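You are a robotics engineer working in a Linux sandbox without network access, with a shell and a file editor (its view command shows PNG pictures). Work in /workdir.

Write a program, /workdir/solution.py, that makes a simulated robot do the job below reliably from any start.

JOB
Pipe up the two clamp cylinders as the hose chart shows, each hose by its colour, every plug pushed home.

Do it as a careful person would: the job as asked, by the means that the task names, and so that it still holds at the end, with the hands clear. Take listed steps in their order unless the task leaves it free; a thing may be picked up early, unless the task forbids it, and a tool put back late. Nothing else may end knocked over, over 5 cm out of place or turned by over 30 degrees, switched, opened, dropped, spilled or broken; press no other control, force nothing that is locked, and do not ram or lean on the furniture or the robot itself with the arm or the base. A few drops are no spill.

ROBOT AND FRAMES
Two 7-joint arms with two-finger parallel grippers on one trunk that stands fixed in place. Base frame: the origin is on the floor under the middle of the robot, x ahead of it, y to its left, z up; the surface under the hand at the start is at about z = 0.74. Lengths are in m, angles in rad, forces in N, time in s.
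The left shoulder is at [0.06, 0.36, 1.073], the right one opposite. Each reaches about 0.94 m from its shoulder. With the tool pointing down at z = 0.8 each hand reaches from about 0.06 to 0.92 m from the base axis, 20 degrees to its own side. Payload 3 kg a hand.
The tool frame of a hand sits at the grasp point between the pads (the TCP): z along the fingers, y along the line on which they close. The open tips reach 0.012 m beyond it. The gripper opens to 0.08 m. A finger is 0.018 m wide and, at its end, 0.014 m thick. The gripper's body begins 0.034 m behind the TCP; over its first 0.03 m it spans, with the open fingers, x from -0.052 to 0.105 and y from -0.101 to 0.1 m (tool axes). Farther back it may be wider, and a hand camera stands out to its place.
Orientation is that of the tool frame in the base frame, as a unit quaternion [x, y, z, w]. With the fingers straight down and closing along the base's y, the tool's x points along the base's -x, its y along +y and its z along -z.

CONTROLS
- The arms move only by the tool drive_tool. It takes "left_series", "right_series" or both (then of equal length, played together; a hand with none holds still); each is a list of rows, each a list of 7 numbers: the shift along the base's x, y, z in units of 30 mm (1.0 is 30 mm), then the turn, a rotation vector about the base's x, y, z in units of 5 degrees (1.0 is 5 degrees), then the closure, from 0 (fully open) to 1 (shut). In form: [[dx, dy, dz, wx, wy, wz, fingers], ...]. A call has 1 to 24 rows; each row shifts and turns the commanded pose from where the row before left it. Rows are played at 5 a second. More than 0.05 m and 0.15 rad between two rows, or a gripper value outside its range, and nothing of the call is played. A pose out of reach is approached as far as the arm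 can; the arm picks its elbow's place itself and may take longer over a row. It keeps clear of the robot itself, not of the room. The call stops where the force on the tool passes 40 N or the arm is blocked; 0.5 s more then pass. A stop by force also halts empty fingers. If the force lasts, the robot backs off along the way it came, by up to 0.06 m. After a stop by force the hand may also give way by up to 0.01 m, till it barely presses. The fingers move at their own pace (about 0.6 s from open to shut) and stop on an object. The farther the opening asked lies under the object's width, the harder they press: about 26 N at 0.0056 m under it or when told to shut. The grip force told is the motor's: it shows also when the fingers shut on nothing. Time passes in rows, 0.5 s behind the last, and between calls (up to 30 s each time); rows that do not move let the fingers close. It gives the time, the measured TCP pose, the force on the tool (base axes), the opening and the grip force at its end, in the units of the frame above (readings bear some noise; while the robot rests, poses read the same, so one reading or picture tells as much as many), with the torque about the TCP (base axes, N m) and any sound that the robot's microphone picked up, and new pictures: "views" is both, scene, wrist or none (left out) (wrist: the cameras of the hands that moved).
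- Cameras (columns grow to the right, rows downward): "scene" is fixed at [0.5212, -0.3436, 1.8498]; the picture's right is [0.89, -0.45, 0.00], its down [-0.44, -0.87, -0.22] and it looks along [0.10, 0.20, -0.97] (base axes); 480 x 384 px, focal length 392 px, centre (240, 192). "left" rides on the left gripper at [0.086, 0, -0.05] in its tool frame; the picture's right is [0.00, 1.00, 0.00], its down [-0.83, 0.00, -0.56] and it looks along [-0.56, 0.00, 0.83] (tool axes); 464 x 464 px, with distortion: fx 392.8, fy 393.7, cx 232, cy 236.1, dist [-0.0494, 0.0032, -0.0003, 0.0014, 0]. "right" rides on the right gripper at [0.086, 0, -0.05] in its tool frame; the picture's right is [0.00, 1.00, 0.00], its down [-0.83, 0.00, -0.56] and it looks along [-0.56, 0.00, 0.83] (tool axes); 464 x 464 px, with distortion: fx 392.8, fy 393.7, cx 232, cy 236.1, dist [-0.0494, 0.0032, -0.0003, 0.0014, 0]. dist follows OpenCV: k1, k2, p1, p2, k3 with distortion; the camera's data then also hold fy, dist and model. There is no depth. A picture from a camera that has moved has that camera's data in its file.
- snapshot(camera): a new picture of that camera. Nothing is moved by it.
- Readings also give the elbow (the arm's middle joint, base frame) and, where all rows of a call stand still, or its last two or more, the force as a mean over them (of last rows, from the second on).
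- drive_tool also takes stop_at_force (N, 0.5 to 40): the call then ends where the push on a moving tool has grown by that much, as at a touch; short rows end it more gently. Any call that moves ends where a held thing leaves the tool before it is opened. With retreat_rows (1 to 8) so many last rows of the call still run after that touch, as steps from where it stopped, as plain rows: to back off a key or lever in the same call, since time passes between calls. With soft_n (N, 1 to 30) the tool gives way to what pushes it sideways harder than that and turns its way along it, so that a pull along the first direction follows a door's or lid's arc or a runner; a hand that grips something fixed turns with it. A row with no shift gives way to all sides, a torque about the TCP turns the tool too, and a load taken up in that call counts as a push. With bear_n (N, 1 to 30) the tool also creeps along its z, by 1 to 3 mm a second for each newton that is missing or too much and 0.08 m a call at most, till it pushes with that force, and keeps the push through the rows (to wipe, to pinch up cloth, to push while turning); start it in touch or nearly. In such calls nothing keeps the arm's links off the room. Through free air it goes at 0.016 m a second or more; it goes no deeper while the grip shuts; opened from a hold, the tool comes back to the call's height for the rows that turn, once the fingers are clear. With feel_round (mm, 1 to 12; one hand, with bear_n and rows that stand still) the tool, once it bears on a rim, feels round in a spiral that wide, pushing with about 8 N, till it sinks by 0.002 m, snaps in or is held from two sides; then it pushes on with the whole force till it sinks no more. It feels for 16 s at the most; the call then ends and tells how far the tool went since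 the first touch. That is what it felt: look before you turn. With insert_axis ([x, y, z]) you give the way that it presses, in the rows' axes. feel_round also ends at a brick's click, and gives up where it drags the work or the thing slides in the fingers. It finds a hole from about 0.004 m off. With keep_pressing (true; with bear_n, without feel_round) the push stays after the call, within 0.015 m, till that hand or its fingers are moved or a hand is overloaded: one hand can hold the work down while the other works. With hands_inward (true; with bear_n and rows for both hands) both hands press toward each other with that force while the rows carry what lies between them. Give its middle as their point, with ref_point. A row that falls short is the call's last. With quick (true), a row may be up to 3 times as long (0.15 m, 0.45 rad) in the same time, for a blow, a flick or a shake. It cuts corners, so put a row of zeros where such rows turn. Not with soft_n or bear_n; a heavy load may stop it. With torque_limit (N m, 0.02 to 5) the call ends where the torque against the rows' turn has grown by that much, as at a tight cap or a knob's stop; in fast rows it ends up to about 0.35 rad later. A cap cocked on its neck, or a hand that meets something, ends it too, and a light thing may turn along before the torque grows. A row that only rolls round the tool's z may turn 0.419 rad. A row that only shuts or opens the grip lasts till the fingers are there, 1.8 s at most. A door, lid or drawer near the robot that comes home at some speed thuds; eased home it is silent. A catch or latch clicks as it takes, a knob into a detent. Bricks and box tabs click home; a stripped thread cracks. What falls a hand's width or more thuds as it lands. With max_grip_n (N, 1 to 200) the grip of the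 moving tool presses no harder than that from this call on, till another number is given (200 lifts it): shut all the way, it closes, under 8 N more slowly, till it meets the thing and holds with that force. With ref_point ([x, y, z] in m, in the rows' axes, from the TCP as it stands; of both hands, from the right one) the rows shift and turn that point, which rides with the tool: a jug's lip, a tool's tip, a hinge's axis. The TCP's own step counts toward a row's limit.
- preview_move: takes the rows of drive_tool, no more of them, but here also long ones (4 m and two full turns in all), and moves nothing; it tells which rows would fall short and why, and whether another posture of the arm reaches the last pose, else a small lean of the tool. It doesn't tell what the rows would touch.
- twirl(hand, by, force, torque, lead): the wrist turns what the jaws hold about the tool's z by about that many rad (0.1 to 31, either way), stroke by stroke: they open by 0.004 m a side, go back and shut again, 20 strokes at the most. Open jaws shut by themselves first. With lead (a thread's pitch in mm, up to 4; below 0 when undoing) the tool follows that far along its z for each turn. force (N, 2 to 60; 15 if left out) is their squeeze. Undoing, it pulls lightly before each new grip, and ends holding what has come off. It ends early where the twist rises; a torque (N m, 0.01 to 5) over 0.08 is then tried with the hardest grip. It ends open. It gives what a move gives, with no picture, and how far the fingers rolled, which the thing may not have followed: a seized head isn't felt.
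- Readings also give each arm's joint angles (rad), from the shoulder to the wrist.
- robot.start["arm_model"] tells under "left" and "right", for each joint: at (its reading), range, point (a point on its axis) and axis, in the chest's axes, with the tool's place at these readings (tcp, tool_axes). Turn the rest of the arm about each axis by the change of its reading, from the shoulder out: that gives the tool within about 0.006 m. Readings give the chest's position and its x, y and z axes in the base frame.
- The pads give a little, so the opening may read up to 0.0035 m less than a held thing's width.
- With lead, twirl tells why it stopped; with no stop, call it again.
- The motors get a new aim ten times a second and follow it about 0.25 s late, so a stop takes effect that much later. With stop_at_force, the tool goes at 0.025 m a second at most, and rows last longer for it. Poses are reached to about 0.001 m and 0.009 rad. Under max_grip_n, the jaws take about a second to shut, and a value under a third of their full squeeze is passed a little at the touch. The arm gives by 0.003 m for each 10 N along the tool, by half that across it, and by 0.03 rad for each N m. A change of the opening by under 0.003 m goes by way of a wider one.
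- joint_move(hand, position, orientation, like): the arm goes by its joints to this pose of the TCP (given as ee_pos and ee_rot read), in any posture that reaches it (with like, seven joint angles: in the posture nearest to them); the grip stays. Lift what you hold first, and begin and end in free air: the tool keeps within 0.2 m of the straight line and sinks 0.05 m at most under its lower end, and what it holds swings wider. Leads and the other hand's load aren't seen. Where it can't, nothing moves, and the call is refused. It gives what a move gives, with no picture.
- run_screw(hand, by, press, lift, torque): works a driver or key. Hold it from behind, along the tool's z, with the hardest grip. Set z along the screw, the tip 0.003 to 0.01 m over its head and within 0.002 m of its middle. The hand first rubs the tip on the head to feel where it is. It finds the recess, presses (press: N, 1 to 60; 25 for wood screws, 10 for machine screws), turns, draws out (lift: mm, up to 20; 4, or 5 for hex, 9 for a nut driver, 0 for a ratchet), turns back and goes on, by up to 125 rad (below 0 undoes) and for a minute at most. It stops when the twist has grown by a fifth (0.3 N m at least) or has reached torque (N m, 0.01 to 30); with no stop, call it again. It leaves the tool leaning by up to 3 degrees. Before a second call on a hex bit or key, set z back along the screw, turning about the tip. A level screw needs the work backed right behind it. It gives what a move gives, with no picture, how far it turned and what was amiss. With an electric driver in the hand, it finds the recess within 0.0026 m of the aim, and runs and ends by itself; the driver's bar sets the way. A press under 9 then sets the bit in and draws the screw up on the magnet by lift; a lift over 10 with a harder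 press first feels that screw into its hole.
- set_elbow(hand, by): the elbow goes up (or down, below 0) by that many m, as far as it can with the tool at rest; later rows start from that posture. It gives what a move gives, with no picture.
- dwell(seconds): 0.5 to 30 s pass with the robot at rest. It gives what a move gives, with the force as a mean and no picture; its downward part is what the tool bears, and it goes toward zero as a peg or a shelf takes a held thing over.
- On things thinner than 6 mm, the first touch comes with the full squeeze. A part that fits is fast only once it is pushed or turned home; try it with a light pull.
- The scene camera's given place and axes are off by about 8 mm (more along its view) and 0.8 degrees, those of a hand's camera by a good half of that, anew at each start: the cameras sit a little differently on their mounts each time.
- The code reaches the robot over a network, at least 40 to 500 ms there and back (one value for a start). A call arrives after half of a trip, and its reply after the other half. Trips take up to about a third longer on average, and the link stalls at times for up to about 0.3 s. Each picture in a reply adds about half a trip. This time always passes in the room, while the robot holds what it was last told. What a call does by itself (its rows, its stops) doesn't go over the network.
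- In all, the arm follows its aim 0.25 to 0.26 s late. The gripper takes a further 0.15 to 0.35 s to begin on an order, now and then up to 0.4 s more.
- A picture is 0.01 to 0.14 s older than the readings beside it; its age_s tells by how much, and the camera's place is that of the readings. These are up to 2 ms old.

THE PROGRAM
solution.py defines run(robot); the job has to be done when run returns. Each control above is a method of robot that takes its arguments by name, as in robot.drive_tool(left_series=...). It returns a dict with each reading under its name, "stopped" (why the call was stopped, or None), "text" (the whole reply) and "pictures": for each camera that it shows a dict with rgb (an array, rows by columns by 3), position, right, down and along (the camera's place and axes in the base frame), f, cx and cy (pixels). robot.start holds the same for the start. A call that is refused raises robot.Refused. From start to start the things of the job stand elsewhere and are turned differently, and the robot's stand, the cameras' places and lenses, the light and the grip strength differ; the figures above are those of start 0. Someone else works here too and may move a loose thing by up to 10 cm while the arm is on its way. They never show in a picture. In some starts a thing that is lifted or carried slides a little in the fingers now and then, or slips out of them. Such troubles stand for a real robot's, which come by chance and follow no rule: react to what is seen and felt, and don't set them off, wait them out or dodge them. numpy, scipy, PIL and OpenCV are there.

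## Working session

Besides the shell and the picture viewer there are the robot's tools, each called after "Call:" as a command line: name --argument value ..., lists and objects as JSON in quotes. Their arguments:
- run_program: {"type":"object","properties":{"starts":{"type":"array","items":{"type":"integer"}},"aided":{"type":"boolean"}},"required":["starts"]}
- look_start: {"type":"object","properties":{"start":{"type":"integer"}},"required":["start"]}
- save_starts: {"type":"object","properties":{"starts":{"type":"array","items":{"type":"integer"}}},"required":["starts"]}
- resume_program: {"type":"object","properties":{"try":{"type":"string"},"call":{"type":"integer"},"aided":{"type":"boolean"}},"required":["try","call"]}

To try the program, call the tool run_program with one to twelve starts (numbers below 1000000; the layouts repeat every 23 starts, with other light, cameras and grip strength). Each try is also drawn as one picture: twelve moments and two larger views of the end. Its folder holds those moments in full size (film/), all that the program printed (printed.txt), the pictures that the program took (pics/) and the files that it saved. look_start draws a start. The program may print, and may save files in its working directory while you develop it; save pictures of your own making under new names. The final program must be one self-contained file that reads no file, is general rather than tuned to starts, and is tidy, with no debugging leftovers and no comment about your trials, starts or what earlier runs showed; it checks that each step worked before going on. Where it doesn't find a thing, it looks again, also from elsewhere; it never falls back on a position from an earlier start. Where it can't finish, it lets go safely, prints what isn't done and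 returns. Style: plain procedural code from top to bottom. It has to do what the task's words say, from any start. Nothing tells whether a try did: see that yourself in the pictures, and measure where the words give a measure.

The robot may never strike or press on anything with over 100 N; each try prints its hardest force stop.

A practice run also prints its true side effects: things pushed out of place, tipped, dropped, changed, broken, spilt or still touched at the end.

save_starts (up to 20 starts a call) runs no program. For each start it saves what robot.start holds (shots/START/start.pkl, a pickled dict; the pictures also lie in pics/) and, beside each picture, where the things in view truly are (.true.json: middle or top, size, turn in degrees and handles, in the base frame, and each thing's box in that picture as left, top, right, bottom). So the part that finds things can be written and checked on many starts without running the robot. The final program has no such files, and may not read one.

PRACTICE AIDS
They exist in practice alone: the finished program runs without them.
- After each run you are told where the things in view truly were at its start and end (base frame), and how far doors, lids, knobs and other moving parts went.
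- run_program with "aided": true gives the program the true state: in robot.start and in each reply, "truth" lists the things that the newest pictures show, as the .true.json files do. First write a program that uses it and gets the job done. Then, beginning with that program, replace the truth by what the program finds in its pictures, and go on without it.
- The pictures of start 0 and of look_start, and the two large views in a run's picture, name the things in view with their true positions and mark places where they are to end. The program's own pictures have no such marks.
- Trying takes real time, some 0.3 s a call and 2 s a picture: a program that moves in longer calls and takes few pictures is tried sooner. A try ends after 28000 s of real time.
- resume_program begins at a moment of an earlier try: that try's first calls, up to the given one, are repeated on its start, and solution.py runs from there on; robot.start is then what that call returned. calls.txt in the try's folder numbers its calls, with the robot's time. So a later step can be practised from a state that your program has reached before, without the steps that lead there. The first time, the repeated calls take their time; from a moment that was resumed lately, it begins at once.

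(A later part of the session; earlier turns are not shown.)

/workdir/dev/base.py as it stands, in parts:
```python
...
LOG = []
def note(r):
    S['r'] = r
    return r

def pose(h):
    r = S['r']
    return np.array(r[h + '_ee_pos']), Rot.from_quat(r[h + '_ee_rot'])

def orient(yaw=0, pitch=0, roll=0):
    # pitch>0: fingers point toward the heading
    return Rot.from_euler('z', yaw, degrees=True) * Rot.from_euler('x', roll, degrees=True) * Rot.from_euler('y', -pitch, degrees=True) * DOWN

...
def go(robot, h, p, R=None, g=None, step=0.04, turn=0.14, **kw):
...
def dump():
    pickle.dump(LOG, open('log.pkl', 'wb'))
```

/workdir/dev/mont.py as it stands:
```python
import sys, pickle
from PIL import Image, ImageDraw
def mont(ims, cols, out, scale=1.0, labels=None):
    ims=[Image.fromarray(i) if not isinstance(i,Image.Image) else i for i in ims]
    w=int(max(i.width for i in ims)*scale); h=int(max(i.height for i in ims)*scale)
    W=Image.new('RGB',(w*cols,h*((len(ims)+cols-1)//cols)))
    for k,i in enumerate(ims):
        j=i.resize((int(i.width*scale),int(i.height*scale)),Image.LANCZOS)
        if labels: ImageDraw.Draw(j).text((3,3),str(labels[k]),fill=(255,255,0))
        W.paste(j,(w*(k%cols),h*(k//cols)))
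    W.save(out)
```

View /workdir/v/a.png

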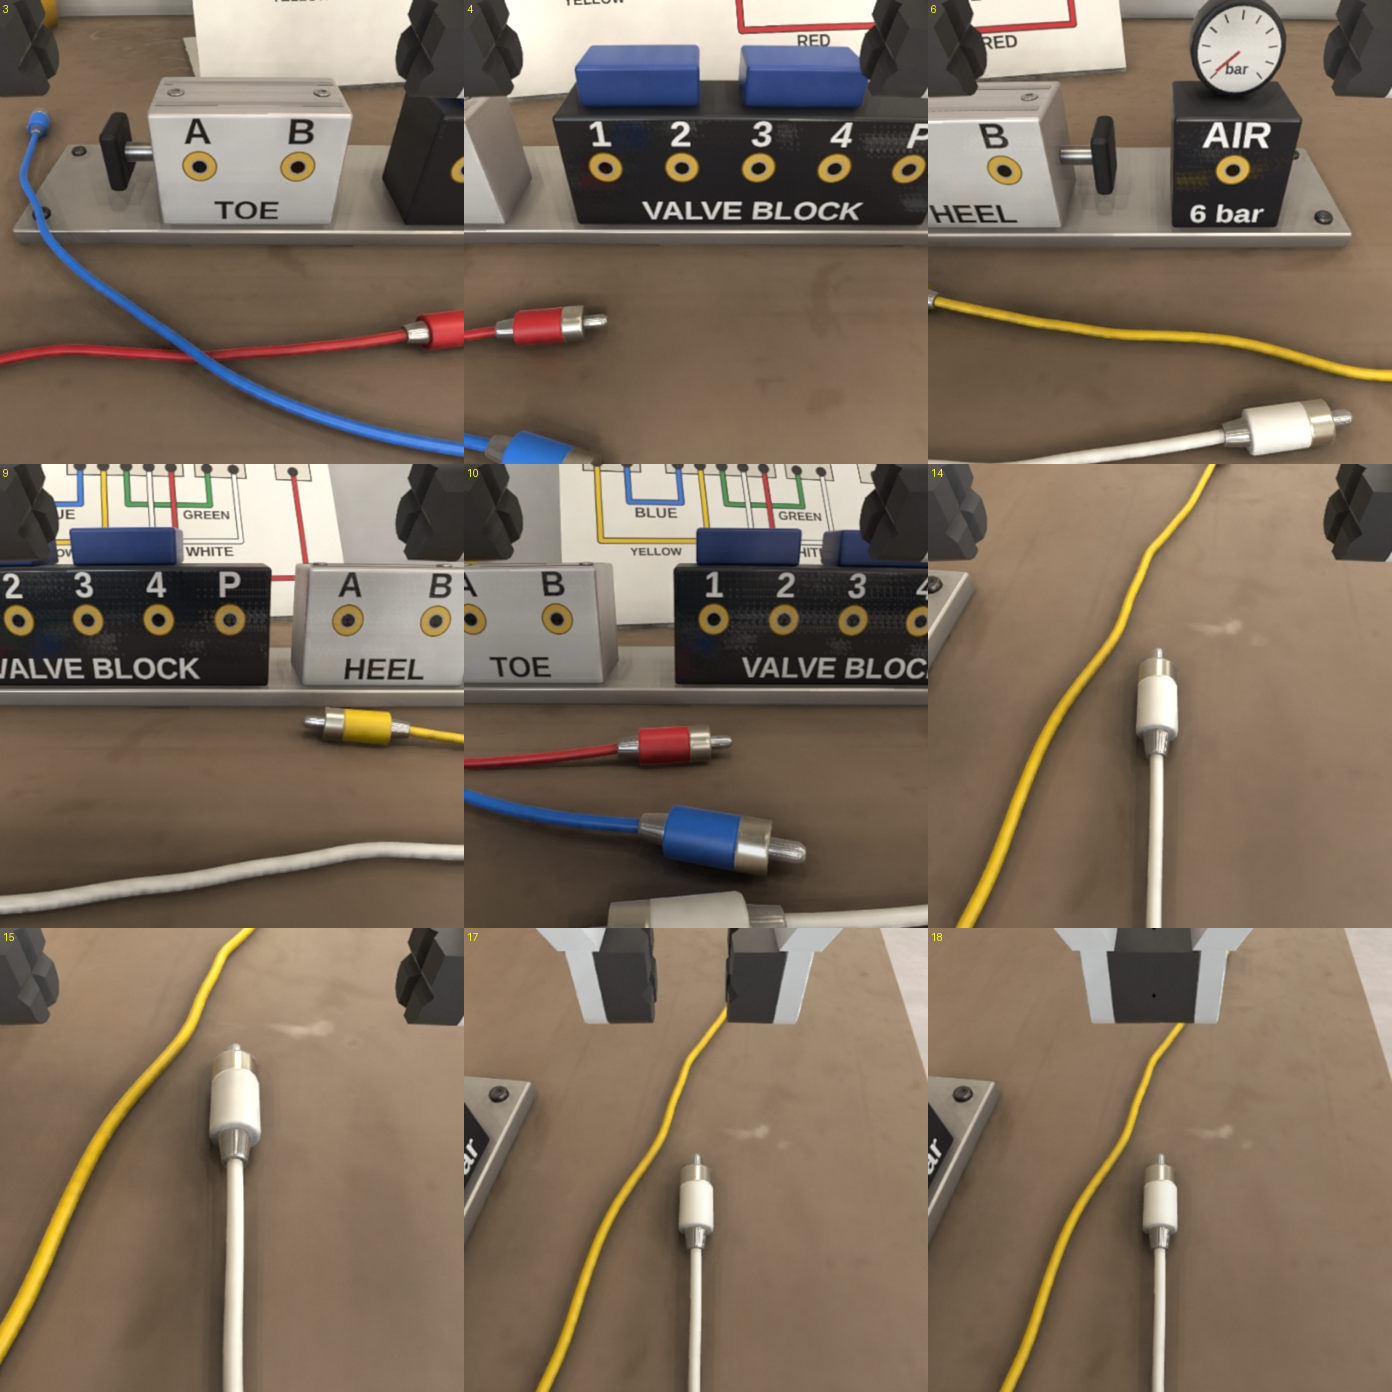

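```bash
cd /workdir/dev; cat > m1.py <<'EOF'
import pickle, numpy as np, cv2
from scipy.spatial.transform import Rotation as Rot
from scipy.optimize import least_squares
L=pickle.load(open('../runs/004_start0/log.pkl','rb'))
def K(p): return np.array([[p['f'],0,p['cx']],[0,p.get('fy',p['f']),p['cy']],[0,0,1.]])
def camR(p):
    A=np.array([p['right'],p['down'],p['along']]).T
    u,s,v=np.linalg.svd(A); return u@v
def proj(p,X,c=np.zeros(6)):
    R=camR(p); t=p['position']+R@c[:3]; R=R@Rot.from_rotvec(c[3:]).as_matrix()
    Y=(np.atleast_2d(X)-t)@R
    return cv2.projectPoints(Y,np.zeros(3),np.zeros(3),K(p),p['dist'])[0][:,0]
def ray(p,uv,c=np.zeros(6)):
    R=camR(p); t=p['position']+R@c[:3]; R=R@Rot.from_rotvec(c[3:]).as_matrix()
    n=cv2.undistortPoints(np.array(uv,float).reshape(-1,1,2),K(p),p['dist'])[:,0]
    return t,np.c_[n,np.ones(len(n))]@R.T
def rings(p):
    im=cv2.resize(p['rgb'].astype(np.float32),None,fx=3,fy=3,interpolation=cv2.INTER_CUBIC)
    y=(im[...,0]+im[...,1])/2-im[...,2]
    m=(y>45).astype(np.uint8)
    cs,h=cv2.findContours(m,cv2.RETR_CCOMP,cv2.CHAIN_APPROX_NONE)
    out=[]
    for c,hh in zip(cs,h[0]):
        if hh[3]>=0 or hh[2]<0 or len(c)<40: continue
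        e=cv2.fitEllipse(c)
        a=cv2.contourArea(c)
        if abs(a/(np.pi*e[1][0]*e[1][1]/4)-1)>0.02 or c.min()<3 or c.max()>1388: continue
        out.append(((e[0][0]+.5)/3-.5,(e[0][1]+.5)/3-.5,e[1][0]/3,e[1][1]/3))
    return out
if __name__=='__main__':
  obs=[]
  for i,r in enumerate(L[:13]):
    p=r['pictures']['right']
    for o in rings(p):
        t,d=ray(p,o[:2]); X=t+d[0]*(0.78-t[2])/d[0,2]
        obs.append((i,o,X))
  ys=sorted(o[2][1] for o in obs); print(np.round(ys,3)); print(np.round(sorted(o[2][0] for o in obs),3))
  g=[[ys[0]]]
  for y in ys[1:]:
      if y-g[-1][-1]>0.012: g.append([])
      g[-1].append(y)
  cy=np.array([np.mean(a) for a in g]); print(cy)
  ids=[int(np.argmin(abs(cy-o[2][1]))) for o in obs]
  def f(x):
      X=x[6:].reshape(-1,3)
      return np.concatenate([proj(L[i]['pictures']['right'],X[k],x[:6])[0]-o[:2] for (i,o,_),k in zip(obs,ids)])
  x0=np.r_[np.zeros(6),np.array([[0.79,y,0.78] for y in cy]).ravel()]
  s=least_squares(f,x0,loss='soft_l1',f_scale=0.5,x_scale=0.001)
  print(s.x[:3]*1000,np.degrees(s.x[3:6]),np.std(s.fun)); X=s.x[6:].reshape(-1,3);print(np.round(X,4))
  print(np.round(np.linalg.norm(np.diff(X,axis=0),axis=1),4))
  C=np.linalg.inv(s.jac.T@s.jac)*np.var(s.fun); print(np.sqrt(np.diag(C))[:12]*1000)
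  print([round(o[3]*np.dot(X[k]-L[i]['pictures']['right']['position'],L[i]['pictures']['right']['along'])/393,4) for (i,o,_),k in zip(obs,ids)])
  np.save('c0.npy',s.x)
EOF
python3 m1.py
```

```text
[-0.369 -0.362 -0.358 -0.269 -0.262 -0.262 -0.258 -0.258 -0.253 -0.252
 -0.245 -0.218 -0.215 -0.213 -0.21  -0.209 -0.206 -0.205 -0.161 -0.153
 -0.153 -0.15  -0.149 -0.148 -0.145 -0.144 -0.141 -0.122 -0.116 -0.115
 -0.11  -0.11  -0.109 -0.107 -0.106 -0.103 -0.094 -0.089 -0.083 -0.079
 -0.078 -0.068 -0.064 -0.053 -0.051 -0.044 -0.042 -0.04  -0.027 -0.014
 -0.012 -0.005 -0.005 -0.002  0.065  0.069  0.08   0.081  0.114  0.115]
[0.767 0.767 0.767 0.767 0.767 0.767 0.767 0.767 0.767 0.767 0.767 0.768
 0.768 0.768 0.768 0.768 0.768 0.77  0.77  0.77  0.77  0.77  0.77  0.77
 0.77  0.77  0.77  0.77  0.77  0.771 0.771 0.771 0.771 0.771 0.771 0.771
 0.771 0.771 0.771 0.771 0.771 0.772 0.772 0.773 0.773 0.773 0.773 0.773
 0.774 0.774 0.786 0.786 0.787 0.787 0.787 0.787 0.787 0.788 0.788 0.788]
[-0.36310134 -0.25732464 -0.21081535 -0.14929939 -0.0848445  -0.02667735
 -0.00760009  0.07364057  0.1144658 ]
[-1.5524716   1.01638279 11.35957624] [-0.31877154  0.25681875 -0.07467449] 14.871049284288523
[[ 0.7648 -0.3557  0.7841]
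 [ 0.765  -0.2527  0.7842]
 [ 0.7653 -0.2087  0.7841]
 [ 0.7653 -0.1505  0.7841]
 [ 0.766  -0.1144  0.7838]
 [ 0.7653 -0.0455  0.7841]
 [ 0.7652 -0.0104  0.7842]
 [ 0.7652  0.0674  0.7841]
 [ 0.7663  0.1116  0.7832]]
[0.103  0.044  0.0582 0.0361 0.069  0.0351 0.0777 0.0443]
[11.64906497 14.27245479 10.58089071 42.31397993 37.20052983 22.90854732
 24.26570372 12.32510034 20.24225155  9.57111458  8.95070124 11.84963539]
[np.float64(0.016), np.float64(0.0174), np.float64(0.0167), np.float64(0.0158), np.float64(0.017), np.float64(0.0166), np.float64(0.0162), np.float64(0.016), np.float64(0.0159), np.float64(0.0161), np.float64(0.0166), np.float64(0.0172), np.float64(0.0156), np.float64(0.0159), np.float64(0.016), np.float64(0.0165), np.float64(0.0171), np.float64(0.0163), np.float64(0.0164), np.float64(0.0168), np.float64(0.0164), np.float64(0.0167), np.float64(0.0172), np.float64(0.0178), np.float64(0.0168), np.float64(0.0175), np.float64(0.0161), np.float64(0.0168), np.float64(0.0171), np.float64(0.0169), np.float64(0.0161), np.float64(0.017), np.float64(0.0165), np.float64(0.0159), np.float64(0.016), np.float64(0.0165), np.float64(0.0162), np.float64(0.0162), np.float64(0.0171), np.float64(0.0165), np.float64(0.0159), np.float64(0.0167), np.float64(0.0163), np.float64(0.0169), np.float64(0.0167), np.float64(0.0163), np.float64(0.0157), np.float64(0.016), np.float64(0.0164), np.float64(0.0163), np.float64(0.0159), np.float64(0.0152), np.float64(0.0162), np.float64(0.0164), np.float64(0.0163), np.float64(0.0177), np.float64(0.0167), np.float64(0.0161), np.float64(0.0162), np.float64(0.0175)]
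```

```bash
cd /workdir/dev; sed -i 's/X=t+d\[0\]\*(0.78-t\[2\])\/d\[0,2\]/X=t+d[0]*(0.766-t[0])\/d[0,0]/; s/; print(np.round(ys,3)); print(np.round(sorted(o\[2\]\[0\] for o in obs),3))//; s/print(\[round(o\[3\]/print(np.median([round(o[3]/; s/zip(obs,ids)\])$/zip(obs,ids)]))/' m1.py; sed -i 's/for (i,o,_),k in zip(obs,ids)\]))$/for (i,o,_),k in zip(obs,ids)])/' m1.py; sed -i '/np.median/s/$/)/' m1.py; python3 m1.py
```

```text
[-0.36098445 -0.25505045 -0.20948068 -0.14963429 -0.11253276 -0.08029717
 -0.04433181 -0.0084093   0.070525    0.11393113]
[-1.50247611  1.0753163  12.23907293] [-0.3300485   0.28113681 -0.09773395] 0.27587063029551795
[[ 0.7652 -0.3555  0.7838]
 [ 0.7653 -0.2525  0.7839]
 [ 0.7653 -0.2085  0.7839]
 [ 0.7653 -0.1505  0.784 ]
 [ 0.7654 -0.1154  0.7839]
 [ 0.7655 -0.0804  0.7839]
 [ 0.7656 -0.0453  0.7839]
 [ 0.7653 -0.0102  0.7841]
 [ 0.7655  0.0675  0.7839]
 [ 0.7664  0.1117  0.7831]]
[0.103  0.044  0.058  0.0351 0.0351 0.035  0.0351 0.0777 0.0442]
[0.18346838 0.22770255 0.13864658 0.70495893 0.58176905 0.39781367
 0.40198732 0.21095126 0.32757351 0.13092053 0.13708773 0.17785936]
0.0164
```

```bash
cd /workdir/dev; cat > m2.py <<'EOF'
from m1 import *
x=np.load('c0.npy'); X0=x[6:].reshape(-1,3)
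obs=[]
for i,r in enumerate(L[:13]):
    p=r['pictures']['right']
    uv=proj(p,X0,x[:6])
    for o in rings(p):
        k=np.argmin(np.linalg.norm(uv-o[:2],axis=1)); obs.append((i,np.array(o),k))
offs=np.array([-0.3555,-0.2525,-0.2085,-0.1505,-0.1155,-0.0805,-0.0455,-0.0105,0.0675,0.1115])+0.0805
def f(x,full):
    X=x[6:9]+offs[:,None]*np.array([-np.sin(x[9]),np.cos(x[9]),0])
    out=[]
    for i,o,k in obs:
        p=dict(L[i]['pictures']['right'])
        if full: p['f']*=1+x[10]; p['fy']*=1+x[10]; p['cx']+=x[11]*100; p['cy']+=x[12]*100; p['dist']=p['dist']+[x[13],0,0,0,0]
        out.append(proj(p,X[k],x[:6])[0]-o[:2])
    return np.concatenate(out)
for full in [0,1]:
    s=least_squares(f,np.r_[x[:6],0.765,-0.08,0.784,0,np.zeros(4*full)],args=(full,),loss='soft_l1',f_scale=0.3,x_scale=0.001)
    print(np.round(s.x,4),np.std(s.fun),np.median(abs(s.fun)))
    for i in range(13): print(i,np.round(s.fun.reshape(-1,2)[[o[0]==i for o in obs]].mean(0),2),end=' ')
    print()
print([ (round(r['pictures']['right']['age_s'],2)) for r in L[:13]])
for r in L:
    p=r['pictures']['right']; R=Rot.from_quat(r['right_ee_rot'])
    print(np.round(R.inv().apply(p['position']-r['right_ee_pos']),4),end=' ')
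# rectified views
c=s.x[:6]*0+x[:6]
def rect(i,O,U,V,n,m,s):
    p=L[i]['pictures']['right']
    a,b=np.meshgrid(np.arange(n),np.arange(m))
    X=np.array(O)+a.reshape(-1,1)*s*np.array(U)+b.reshape(-1,1)*s*np.array(V)
    uv=proj(p,X,c).astype(np.float32).reshape(m,n,2)
    return cv2.remap(p['rgb'],uv[...,0],uv[...,1],cv2.INTER_CUBIC)
from mont import *
A=rect(10,[0.7653,0.10,0.87],[0,-1,0],[0,0,-1],1000,700,0.0002)
B=rect(6,[0.7653,-0.22,0.89],[0,-1,0],[0,0,-1],1000,800,0.0002)
C=rect(10,[0.68,0.03,0.747],[0,-1,0],[-1,0,0],1000,700,0.0001)
D=rect(4,[0.74,0.05,0.747],[0,-1,0],[-1,0,0],1000,700,0.0001)
ims=[]
for I,st in [(A,50),(B,50),(C,100),(D,100)]:
    I=I.copy(); I[::st,::4]=255; I[::4,::st]=255; ims.append(I)
mont(ims,2,'../v/a.png',0.8)
print([t for t in L[10]['truth'] if 'plug' in t['name']])
EOF
python3 m2.py
```

```text
[-0.0014  0.0012  0.0122 -0.0055  0.0045 -0.0015  0.7655 -0.0805  0.7841
 -0.0011] 0.31292136515545205 0.17679225379919217
0 [-0.36 -0.23] 1 [-0.11  0.26] 2 [ 0.08 -0.11] 3 [0.17 0.87] 4 [-0.51 -0.12] 5 [ 0.39 -0.4 ] 6 [0.07 0.53] 7 [-0.13 -0.03] 8 [-0.15  0.07] 9 [0.13 0.05] 10 [-0.43 -0.18] 11 [ 0.56 -0.01] 12 [0.17 0.19] 
[-1.400e-03  1.100e-03  1.180e-02 -6.600e-03  4.200e-03 -1.500e-03
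  7.655e-01 -8.040e-02  7.840e-01 -1.200e-03  2.600e-03 -6.000e-04
  2.300e-03 -1.400e-03] 0.31230280877653926 0.18487806281711983
0 [-0.31 -0.23] 1 [-0.11  0.26] 2 [ 0.07 -0.11] 3 [0.16 0.89] 4 [-0.49 -0.11] 5 [ 0.36 -0.39] 6 [0.04 0.54] 7 [-0.11 -0.03] 8 [-0.19  0.07] 9 [0.13 0.04] 10 [-0.44 -0.19] 11 [ 0.57 -0.  ] 12 [0.18 0.2 ] 
[0.04, 0.03, 0.04, 0.03, 0.03, 0.04, 0.03, 0.02, 0.04, 0.03, 0.03, 0.03, 0.02]
[ 0.0865 -0.0002 -0.0499] [ 0.0861 -0.0004 -0.05  ] [ 0.0857 -0.0004 -0.0502] [ 0.0859 -0.0003 -0.05  ] [ 0.086  -0.     -0.0505] [ 0.0857 -0.0003 -0.0501] [ 0.0863 -0.0001 -0.0497] [ 0.0862 -0.0004 -0.05  ] [ 0.0859 -0.     -0.0499] [ 0.0862 -0.0005 -0.05  ] [ 0.0861 -0.0001 -0.05  ] [ 0.0858 -0.0005 -0.0504] [ 0.0861  0.0001 -0.0498] [ 0.0858  0.     -0.0502] [ 0.0859  0.0001 -0.0499] [ 0.086  0.    -0.05 ] [ 0.0859  0.0002 -0.0498] [ 0.0859  0.0003 -0.0499] [ 0.0859  0.0003 -0.0498] Traceback (most recent call last):
  File "/workdir/dev/m2.py", line 25, in <module>
    p=r['pictures']['right']; R=Rot.from_quat(r['right_ee_rot'])
                                              ~^^^^^^^^^^^^^^^^
KeyError: 'right_ee_rot'
```

View /workdir/v/a.png

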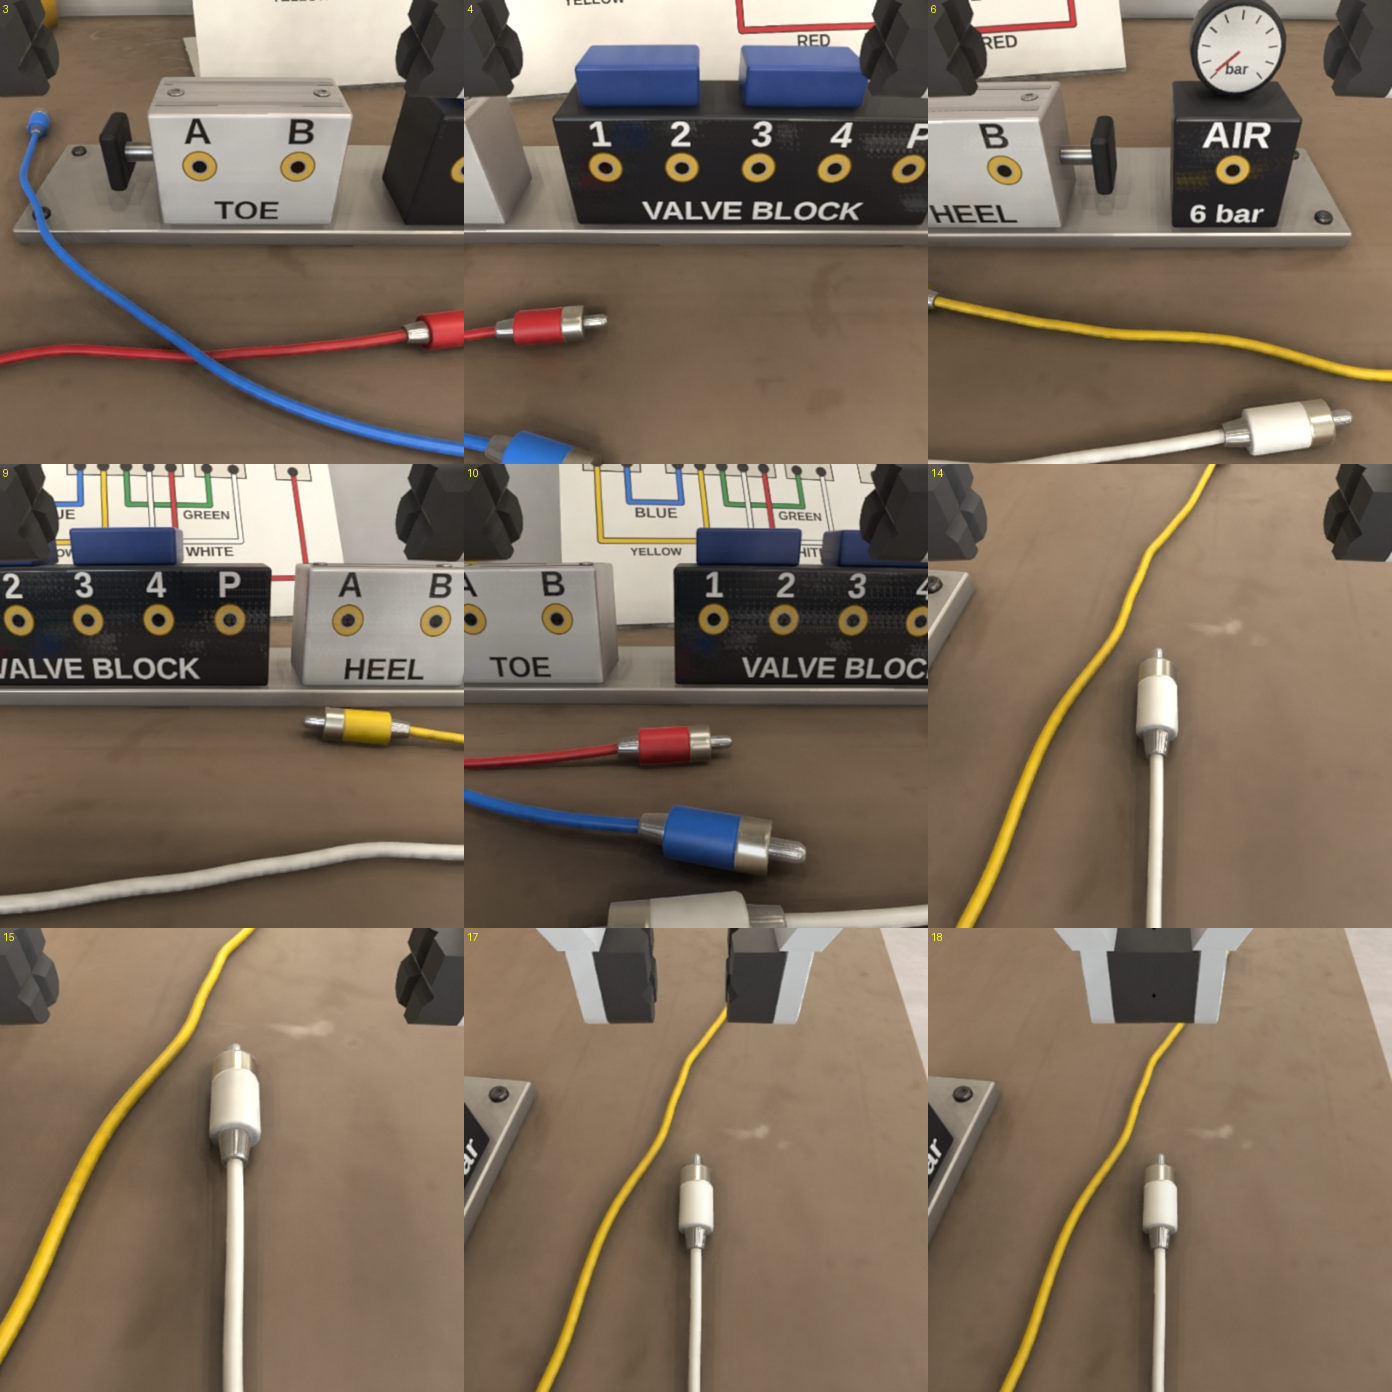

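```bash
cd /workdir/dev; sed -i 's/^for r in L:/for r in []:/' m2.py; python3 m2.py | tail -1
```

```text
[{'name': 'blue plug', 'centre': [0.888, 0.245, 0.747], 'size': [0.014, 0.014, 0.045], 'yaw': -76.0, 'tilt': 88, 'foot_top_z': [0.737, 0.758]}, {'name': 'blue plug', 'centre': [0.653, -0.008, 0.747], 'size': [0.014, 0.014, 0.045], 'yaw': 165.0, 'tilt': 90, 'foot_top_z': [0.737, 0.757]}, {'name': 'yellow plug', 'centre': [0.726, -0.204, 0.747], 'size': [0.014, 0.014, 0.045], 'yaw': -11.0, 'tilt': 90, 'foot_top_z': [0.739, 0.755]}, {'name': 'yellow plug', 'centre': [0.652, -0.567, 0.747], 'size': [0.014, 0.014, 0.045], 'yaw': 169.0, 'tilt': 90, 'foot_top_z': [0.739, 0.755]}, {'name': 'green plug', 'centre': [0.614, 0.386, 0.747], 'size': [0.014, 0.014, 0.045], 'yaw': -4.0, 'tilt': 90, 'foot_top_z': [0.739, 0.755]}, {'name': 'green plug', 'centre': [0.59, 0.017, 0.747], 'size': [0.014, 0.014, 0.045], 'yaw': 176.0, 'tilt': 90, 'foot_top_z': [0.739, 0.755]}, {'name': 'white plug', 'centre': [0.626, 0.003, 0.747], 'size': [0.014, 0.014, 0.045], 'yaw': 7.0, 'tilt': 90, 'foot_top_z': [0.739, 0.755]}, {'name': 'white plug', 'centre': [0.669, -0.365, 0.747], 'size': [0.014, 0.014, 0.045], 'yaw': -173.0, 'tilt': 90, 'foot_top_z': [0.739, 0.755]}, {'name': 'red plug', 'centre': [0.655, 0.373, 0.747], 'size': [0.014, 0.014, 0.045], 'yaw': 4.0, 'tilt': 90, 'foot_top_z': [0.739, 0.755]}, {'name': 'red plug', 'centre': [0.706, 0.007, 0.747], 'size': [0.014, 0.014, 0.045], 'yaw': -173.0, 'tilt': 90, 'foot_top_z': [0.739, 0.755]}]
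```

View /workdir/v/a.png

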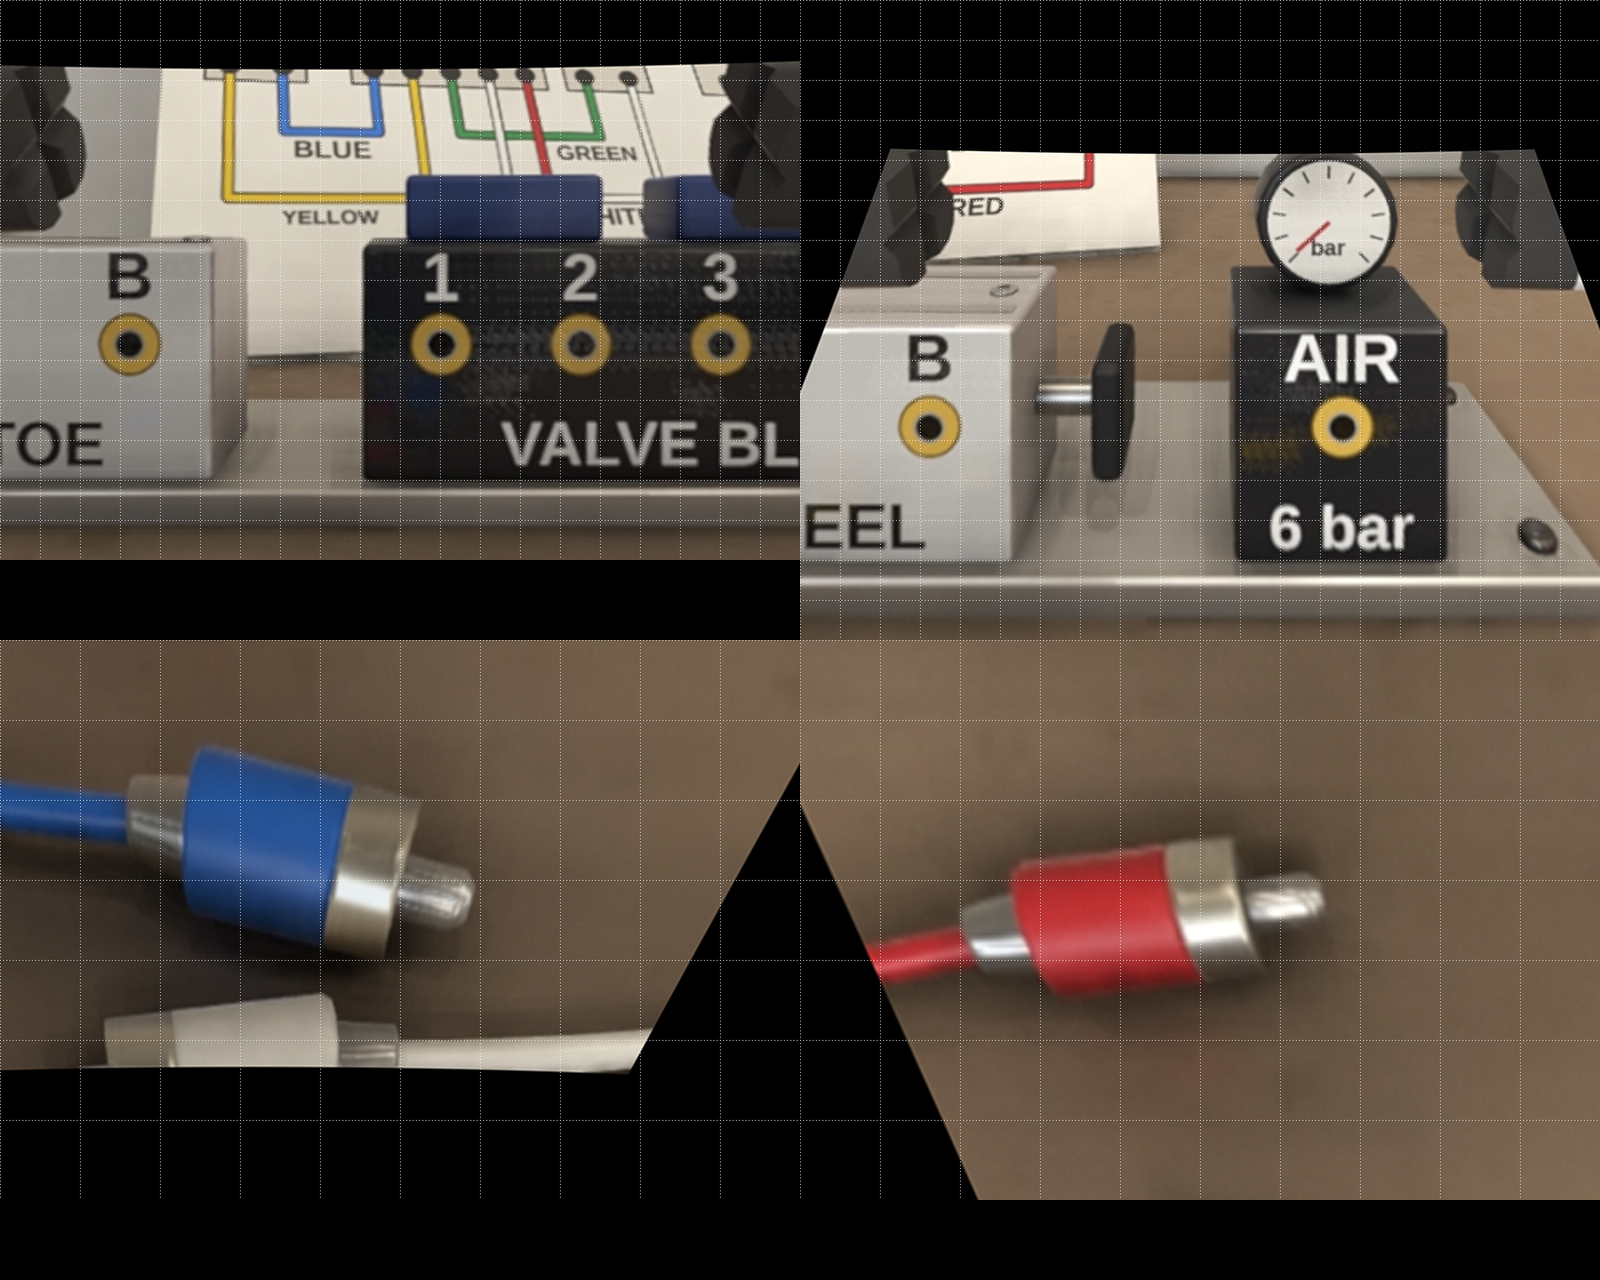

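```bash
cd /workdir/dev; cat > e2.py <<'EOF'
def tr(r, name):
    return [(t['centre'], t['yaw'], t['tilt']) for t in r.get('truth', []) if t['name'] == name]
def shot(robot, *cams):
    for c in cams:
        r = robot.snapshot(camera=c); LOG.append(dict(r))
    return r
def fine(robot, h, p, R):
    for _ in range(3):
        r = go(robot, h, p, R)
        if np.linalg.norm(pose(h)[0] - p) < 0.0005: break
def run(robot):
    note(robot.start)
    go(robot, 'left', [0.68, 0.07, 0.85], orient(-65, 30))
    h = 'right'
    hd = np.array([np.cos(np.radians(-83)), np.sin(np.radians(-83)), 0])
    c = np.array([0.669, -0.365, 0.747]) - 0.005 * hd
    R = orient(-83, 15)
    go(robot, h, c + [0, 0, 0.06], R, 0.6)
    fine(robot, h, c + [0, 0, 0.02], R)
    r = go(robot, h, c + [0, 0, 0.0], R, step=0.003, stop_at_force=3, views='wrist')
    print(r['text'])
    p = pose(h)[0]
    go(robot, h, p + [0, 0, 0.001], R)
    r = go(robot, h, pose(h)[0], R, 1.0, views='wrist'); print(r['right_grip_force'])
    p, R1 = pose(h)
    off = R1.inv().apply(c - p); print('off', off, tr(r, 'white plug'))
    r = go(robot, h, p + [0, 0, 0.08], R, views='wrist'); print(tr(r, 'white plug'))
    R = orient(0, 15)
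    port = np.array([0.7654, -0.1155, 0.784])
    r = go(robot, h, [0.68, -0.25, 0.86], R, views='both'); print(tr(r, 'white plug'))
    pre = port - [0.0275 + 0.006, 0, 0] - R.apply(off)
    go(robot, h, pre + [-0.02, 0, 0.04], R)
    fine(robot, h, pre, R)
    r = shot(robot, 'right', 'left'); print(tr(r, 'white plug'), pose(h)[0] + R.apply(off) + [0.005, 0, 0])
    for k in range(22):
        r = note(robot.drive_tool(right_series=[[0.001 / 0.03, 0, 0, 0, 0, 0, 1]] + [[0, 0, 0, 0, 0, 0, 1]] * 3))
        print(k, r['right_ee_pos'], r['right_force'], r['right_ft_torque'], r['right_width'], r['stopped'], [l for l in r['text'].split('\n') if 'sound' in l or 'hear' in l])
        if k % 4 == 3: print(tr(shot(robot, 'left'), 'white plug'))
        if abs(r['right_force'][0]) > 28: break
    print(r['text'])
    r = shot(robot, 'right', 'left'); print(tr(r, 'white plug'))
    for k in range(6):
        r = note(robot.drive_tool(right_series=[[-0.001 / 0.03, 0, 0, 0, 0, 0, 1]] + [[0, 0, 0, 0, 0, 0, 1]] * 3))
        print(k, r['right_ee_pos'], r['right_force'], r['right_ft_torque'], r['right_width'], r['stopped'])
        if r['right_force'][0] > 6: break
    go(robot, h, pose(h)[0], None, 0.75)
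    go(robot, h, pose(h)[0] + [-0.01, 0, 0.08], None, views='both')
    r = shot(robot, 'left'); print(tr(r, 'white plug'))
    dump()
EOF
cat base.py e2.py > ../solution.py
```

```text
(no output)
```

Call:
run_program --starts '[0]' --aided true

```text
start 0: the program ran to its end; ended at 61 s after 54 calls; force stops 0; side effects: none; picture: runs/005_start0/film.png
truly, at the start (base frame, m): blue hose middle [0.74, 0.148, 0.749]; blue plug middle [0.888, 0.245, 0.747], turned -76.0 degrees; blue plug middle [0.653, -0.008, 0.747], turned 165.0 degrees; yellow hose middle [0.693, -0.386, 0.743]; yellow plug middle [0.726, -0.204, 0.747], turned -11.0 degrees; yellow plug middle [0.652, -0.567, 0.747], turned 169.0 degrees; green hose middle [0.607, 0.201, 0.743]; green plug middle [0.614, 0.386, 0.747], turned -4.0 degrees; green plug middle [0.59, 0.017, 0.747], turned 176.0 degrees; white hose middle [0.649, -0.181, 0.743]; white plug middle [0.626, 0.003, 0.747], turned 7.0 degrees; white plug middle [0.669, -0.365, 0.747], turned -173.0 degrees; red hose middle [0.684, 0.19, 0.743]; red plug middle [0.655, 0.373, 0.747], turned 4.0 degrees; red plug middle [0.706, 0.007, 0.747], turned -173.0 degrees
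truly, at the end (base frame, m): blue hose middle [0.74, 0.148, 0.749]; blue plug middle [0.888, 0.245, 0.747], turned -76.0 degrees; blue plug middle [0.653, -0.008, 0.747], turned 165.0 degrees; yellow hose middle [0.693, -0.386, 0.743]; yellow plug middle [0.726, -0.204, 0.747], turned -11.0 degrees; yellow plug middle [0.652, -0.567, 0.747], turned 169.0 degrees; white hose middle [0.649, -0.181, 0.743]; white plug middle [0.626, 0.003, 0.747], turned 7.0 degrees; white plug middle [0.669, -0.365, 0.747], turned -173.0 degrees; red hose middle [0.684, 0.19, 0.743]; red plug middle [0.706, 0.007, 0.747], turned -173.0 degrees; hose chart middle [1.078, -0.063, 0.873], turned -79.0 degrees
e []
13 [0.7457, -0.1152, 0.8081] [0.5, -0.2, -0.5] [-0.03, -0.01, -0.01] 0.0 None []
14 [0.7468, -0.1146, 0.8078] [0.1, -0.2, 0.8] [0.03, -0.01, -0.02] 0.0 None []
15 [0.748, -0.1153, 0.8079] [0.0, 0.2, -0.7] [0.0, -0.01, -0.02] 0.0 None []
[([0.626, 0.003, 0.747], 7.0, 90), ([0.669, -0.365, 0.747], -173.0, 90)]
16 [0.7493, -0.1145, 0.808] [-0.2, -1.3, 0.4] [0.02, 0.03, 0.0] 0.0 None []
17 [0.7502, -0.1151, 0.8082] [0.3, 0.3, -0.3] [-0.03, -0.02, -0.05] 0.0 None []
18 [0.7511, -0.1157, 0.8073] [-0.4, 0.1, 0.0] [-0.02, -0.01, 0.0] 0.0 None []
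19 [0.7519, -0.1145, 0.8074] [0.3, -0.8, 0.3] [0.01, 0.0, 0.0] 0.0 None []
[([0.626, 0.003, 0.747], 7.0, 90), ([0.669, -0.365, 0.747], -173.0, 90)]
20 [0.7533, -0.1147, 0.8073] [-1.8, -1.5, -0.3] [0.0, 0.01, -0.01] 0.0 None []
21 [0.7533, -0.1147, 0.8073] [-1.1, -2.0, 0.4] [-0.02, 0.03, -0.03] 0.0 None []
time: 50.0
left_ee_pos: [0.6789, 0.0704, 0.8512]
left_ee_rot: [0.518, 0.815, -0.139, 0.22]
left_force: [-1.2, 0.7, 0.5]
left_mean force: [0.1, 0.09, 0.01]
left_ft_torque: [-0.02, 0.01, 0.01]
left_width: 0.0801
left_grip_force: 0.0
left_joint angles: [-0.019, 0.663, 0.473, 1.944, 0.403, 0.236, -1.197]
left_elbow: [0.313, 0.3241, 1.2755]
right_ee_pos: [0.7533, -0.1147, 0.8073]
right_ee_rot: [-0.002, 0.992, -0.002, 0.127]
right_force: [-1.1, -2.0, 0.4]
right_mean force: [-2.16, -1.72, 0.1]
right_ft_torque: [-0.02, 0.03, -0.03]
right_width: 0.0
right_grip_force: 20.7
right_joint angles: [0.209, 0.84, 0.152, 1.59, -0.403, 0.506, 0.625]
right_elbow: [0.3384, -0.2874, 1.2236]
right joints allow a turn about the tool's z of: [2.094, -4.538]
chest position: [0.0, -0.0002, 1.0731]
chest axes: [[1.0, 0.0, 0.0001], [0.0, 1.0, 0.0], [-0.0001, 0.0, 1.0]]
[([0.626, 0.003, 0.747], 7.0, 90), ([0.669, -0.365, 0.747], -173.0, 90)]
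0 [0.7533, -0.1141, 0.8076] [-0.4, -0.1, 0.4] [-0.03, 0.0, 0.0] 0.0 None
1 [0.7523, -0.1135, 0.8074] [0.4, -1.3, 0.2] [-0.02, 0.01, -0.01] 0.0 None
2 [0.7509, -0.1142, 0.8073] [0.0, 0.4, 0.1] [0.01, 0.0, -0.03] 0.0 None
3 [0.7494, -0.1147, 0.8073] [-0.1, -0.7, -0.1] [-0.01, -0.01, 0.01] 0.0 None
4 [0.7488, -0.1142, 0.8082] [-0.1, 0.1, 0.2] [0.0, 0.0, 0.03] 0.0 None
5 [0.7483, -0.1145, 0.808] [-0.3, 0.2, -0.4] [-0.01, -0.02, 0.02] 0.0 None
go right [ 0.7483 -0.1145  0.808 ] err [ 0.   0.  -0.1] [0. 0. 0.] F [0.1, 0.8, -0.3] w 0.02 t 59.7
go right [ 0.7383 -0.1145  0.8879] err [ 0.3  0.4 -0.7] [0. 0. 0.] F [-0.8, -0.3, -0.2] w 0.02 t 60.9
[([0.626, 0.003, 0.747], 7.0, 90), ([0.669, -0.365, 0.747], -173.0, 90)]
```

```bash
cd /workdir; head -42 runs/005_start0/printed.txt | grep -v '^left\|chest'; head -12 runs/005_start0/calls.txt | cut -c1-200
```

```text
go left [0.68 0.07 0.85] err [-1.   0.4  1.5] [-0.02 -0.1  -0.12] F [0.0, 0.4, 0.7] w 0.0801 t 2.4
go right [ 0.6684 -0.36    0.807 ] err [0.1 1.5 0.3] [ 0.09  0.16 -0.23] F [0.4, -1.2, 0.0] w 0.0316 t 5.2
go right [ 0.6684 -0.36    0.767 ] err [0.6 0.2 3.1] [ 0.25 -1.03  0.01] F [-2.4, -0.5, 5.2] w 0.0316 t 6.2
go right [ 0.6684 -0.36    0.767 ] err [0.7 0.2 2.8] [ 0.34 -1.26  0.04] F [-3.3, -1.0, 9.4] w 0.0316 t 6.9
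go right [ 0.6684 -0.36    0.767 ] err [0.7 0.1 1.8] [ 0.26 -1.34  0.13] F [-6.1, -1.9, 14.5] w 0.0316 t 7.7
stopped stopped in row 2 (right hand): the force on the tool changed by as much as was asked; the commanded pose now lies on the row's line, as far along as the tool got
go right [ 0.6684 -0.36    0.747 ] err [ 1.1  0.2 21.3] [ 0.29 -1.82  0.2 ] F [-0.8, -0.9, 0.0] w 0.0316 t 8.7
time: 8.7
right_ee_pos: [0.6695, -0.3598, 0.7683]
right_ee_rot: [0.657, 0.742, -0.074, 0.108]
right_force: [-0.8, -0.9, 0.0]
right_ft_torque: [0.01, 0.02, 0.01]
right_width: 0.0316
right_grip_force: 0.1
right_joint angles: [0.258, 0.682, -0.23, 1.986, -0.26, 0.457, 1.763]
right_elbow: [0.3187, -0.3121, 1.2681]
right joints allow a turn about the tool's z of: [1.047, -5.934]
stopped in row 2 (right hand): the force on the tool changed by as much as was asked; the commanded pose now lies on the row's line, as far along as the tool got
go right [ 0.6695 -0.3598  0.7693] err [-1.1 -0.1  1.1] [ 0.21 -0.38 -0.08] F [-6.4, -0.9, 4.6] w 0.0316 t 9.5
go right [ 0.6684 -0.3599  0.7704] err [ 0.  -0.2  0.3] [ 0.12 -0.29  0.07] F [-6.0, -0.7, 4.1] w 0.0 t 10.8
20.6
off [ 0.00616039 -0.0001262   0.0228851 ] [([0.626, 0.003, 0.747], 7.0, 90), ([0.669, -0.365, 0.747], -173.0, 90)]
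go right [ 0.6684 -0.3601  0.8507] err [ 3.  -2.3 -1.6] [-0.2   0.91 -0.01] F [0.3, 0.0, -0.1] w 0.0 t 11.8
[([0.626, 0.003, 0.747], 7.0, 90), ([0.669, -0.365, 0.747], -173.0, 90)]
go right [ 0.68 -0.25  0.86] err [-2.3  2.2 -0.5] [-0.48 -0.06  0.17] F [-0.4, -0.2, -0.8] w 0.0 t 14.6
[([0.626, 0.003, 0.747], 7.0, 90), ([0.669, -0.365, 0.747], -173.0, 90)]
go right [ 0.7119 -0.1154  0.8477] err [1.6 0.4 0.4] [ 0.04  0.07 -0.34] F [0.2, -0.7, -0.5] w 0.0 t 16.1
go right [ 0.7319 -0.1154  0.8077] err [-1.1  0.7  0.1] [ 0.26  0.05 -0.2 ] F [0.0, 0.8, 0.4] w 0.0 t 17.1
go right [ 0.7319 -0.1154  0.8077] err [ 0.1 -1.6 -0.2] [-0.03 -0.4   0.23] F [-0.1, 0.7, 0.4] w 0.0 t 18.0
go right [ 0.7319 -0.1154  0.8077] err [ 0.3 -0.  -0.3] [-0.27  0.3   0.31] F [-0.8, -0.9, -0.1] w 0.0 t 18.8
[([0.626, 0.003, 0.747], 7.0, 90), ([0.669, -0.365, 0.747], -173.0, 90)] [ 0.73717261 -0.1155262   0.78370027]
0 [0.7323, -0.1154, 0.8076] [0.1, 0.7, 1.0] [0.02, 0.04, 0.0] 0.0 None []
1 2.4 s drive_tool
2 5.2 s drive_tool
3 6.2 s drive_tool
4 6.9 s drive_tool
5 7.7 s drive_tool
6 8.7 s drive_tool
7 9.5 s drive_tool
8 10.8 s drive_tool
9 11.8 s drive_tool
10 14.6 s drive_tool
11 16.1 s drive_tool
12 17.1 s drive_tool
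```

```bash
cd /workdir/dev; cat >> base.py <<'EOF'

def tr(r, name):
    return [(t['centre'], t['yaw'], t['tilt']) for t in r.get('truth', []) if t['name'] == name]
def shot(robot, *cams):
    for c in cams:
        r = robot.snapshot(camera=c); LOG.append(dict(r))
    return r
def fine(robot, h, p, R):
    for _ in range(3):
        r = go(robot, h, p, R)
        if np.linalg.norm(pose(h)[0] - p) < 0.0007: break
def extra(r):
    return [l for l in r['text'].split('\n') if not l.startswith(('left', 'right', 'chest', 'time'))]
EOF
cat > e2.py <<'EOF'
def run(robot):
    note(robot.start)
    go(robot, 'right', [0.68, -0.28, 0.87], orient(60, 35))
    h = 'left'; N = 'green plug'
    hd = np.array([np.cos(np.radians(86)), np.sin(np.radians(86)), 0])
    c = np.array([0.614, 0.386, 0.747]) - 0.005 * hd
    R = orient(86, 15)
    go(robot, h, c + [0, 0, 0.06], R, 0.65)
    fine(robot, h, c + [0, 0, 0.02], R)
    r = go(robot, h, c + [0, 0, 0.0], R, step=0.003, stop_at_force=3, views='wrist')
    p = pose(h)[0]
    go(robot, h, p + [0, 0, 0.001], R)
    r = go(robot, h, pose(h)[0], R, 1.0, views='wrist'); print(r[h + '_grip_force'])
    p, R1 = pose(h)
    off = R1.inv().apply(c - p); print('off', off, tr(r, N))
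    for dz in [0.08, 0.2, 0.3]:
        r = go(robot, h, p + [0, -dz * 0.8, dz], R, views='both'); print(tr(r, N)); shot(robot, 'right')
    R = orient(0, 15)
    port = np.array([0.7654, -0.0805, 0.784])
    r = go(robot, h, [0.68, 0.1, 1.0], R, views='both'); print(tr(r, N)); shot(robot, 'right')
    pre = port - [0.0275 + 0.006, 0, 0] - R.apply(off)
    go(robot, h, pre + [-0.02, 0, 0.04], R)
    fine(robot, h, pre, R)
    r = shot(robot, 'left', 'right'); print(tr(r, N), pose(h)[0] + R.apply(off) + [0.005, 0, 0])
    for k in range(30):
        r = note(robot.drive_tool(left_series=[[0.001 / 0.03, 0, 0, 0, 0, 0, 1]] + [[0, 0, 0, 0, 0, 0, 1]] * 3))
        print(k, r[h + '_ee_pos'], r[h + '_mean force'], r[h + '_ft_torque'], r[h + '_width'], r['stopped'], extra(r))
        if k % 6 == 5: print(tr(shot(robot, 'right'), N))
        if abs(r[h + '_force'][0]) > 28: break
    r = shot(robot, 'left', 'right'); print(tr(r, N))
    for k in range(12):
        r = note(robot.drive_tool(left_series=[[-0.001 / 0.03, 0, 0, 0, 0, 0, 1]] + [[0, 0, 0, 0, 0, 0, 1]] * 3))
        print(k, r[h + '_ee_pos'], r[h + '_mean force'], r[h + '_ft_torque'], r[h + '_width'], r['stopped'], extra(r))
        if r[h + '_force'][0] > 6: break
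    go(robot, h, pose(h)[0], None, 0.75)
    go(robot, h, pose(h)[0] + [-0.03, 0.1, 0.2], None, views='both')
    r = shot(robot, 'right'); print(tr(r, N))
    dump()
EOF
cat base.py e2.py > ../solution.py
```

```text
(no output)
```

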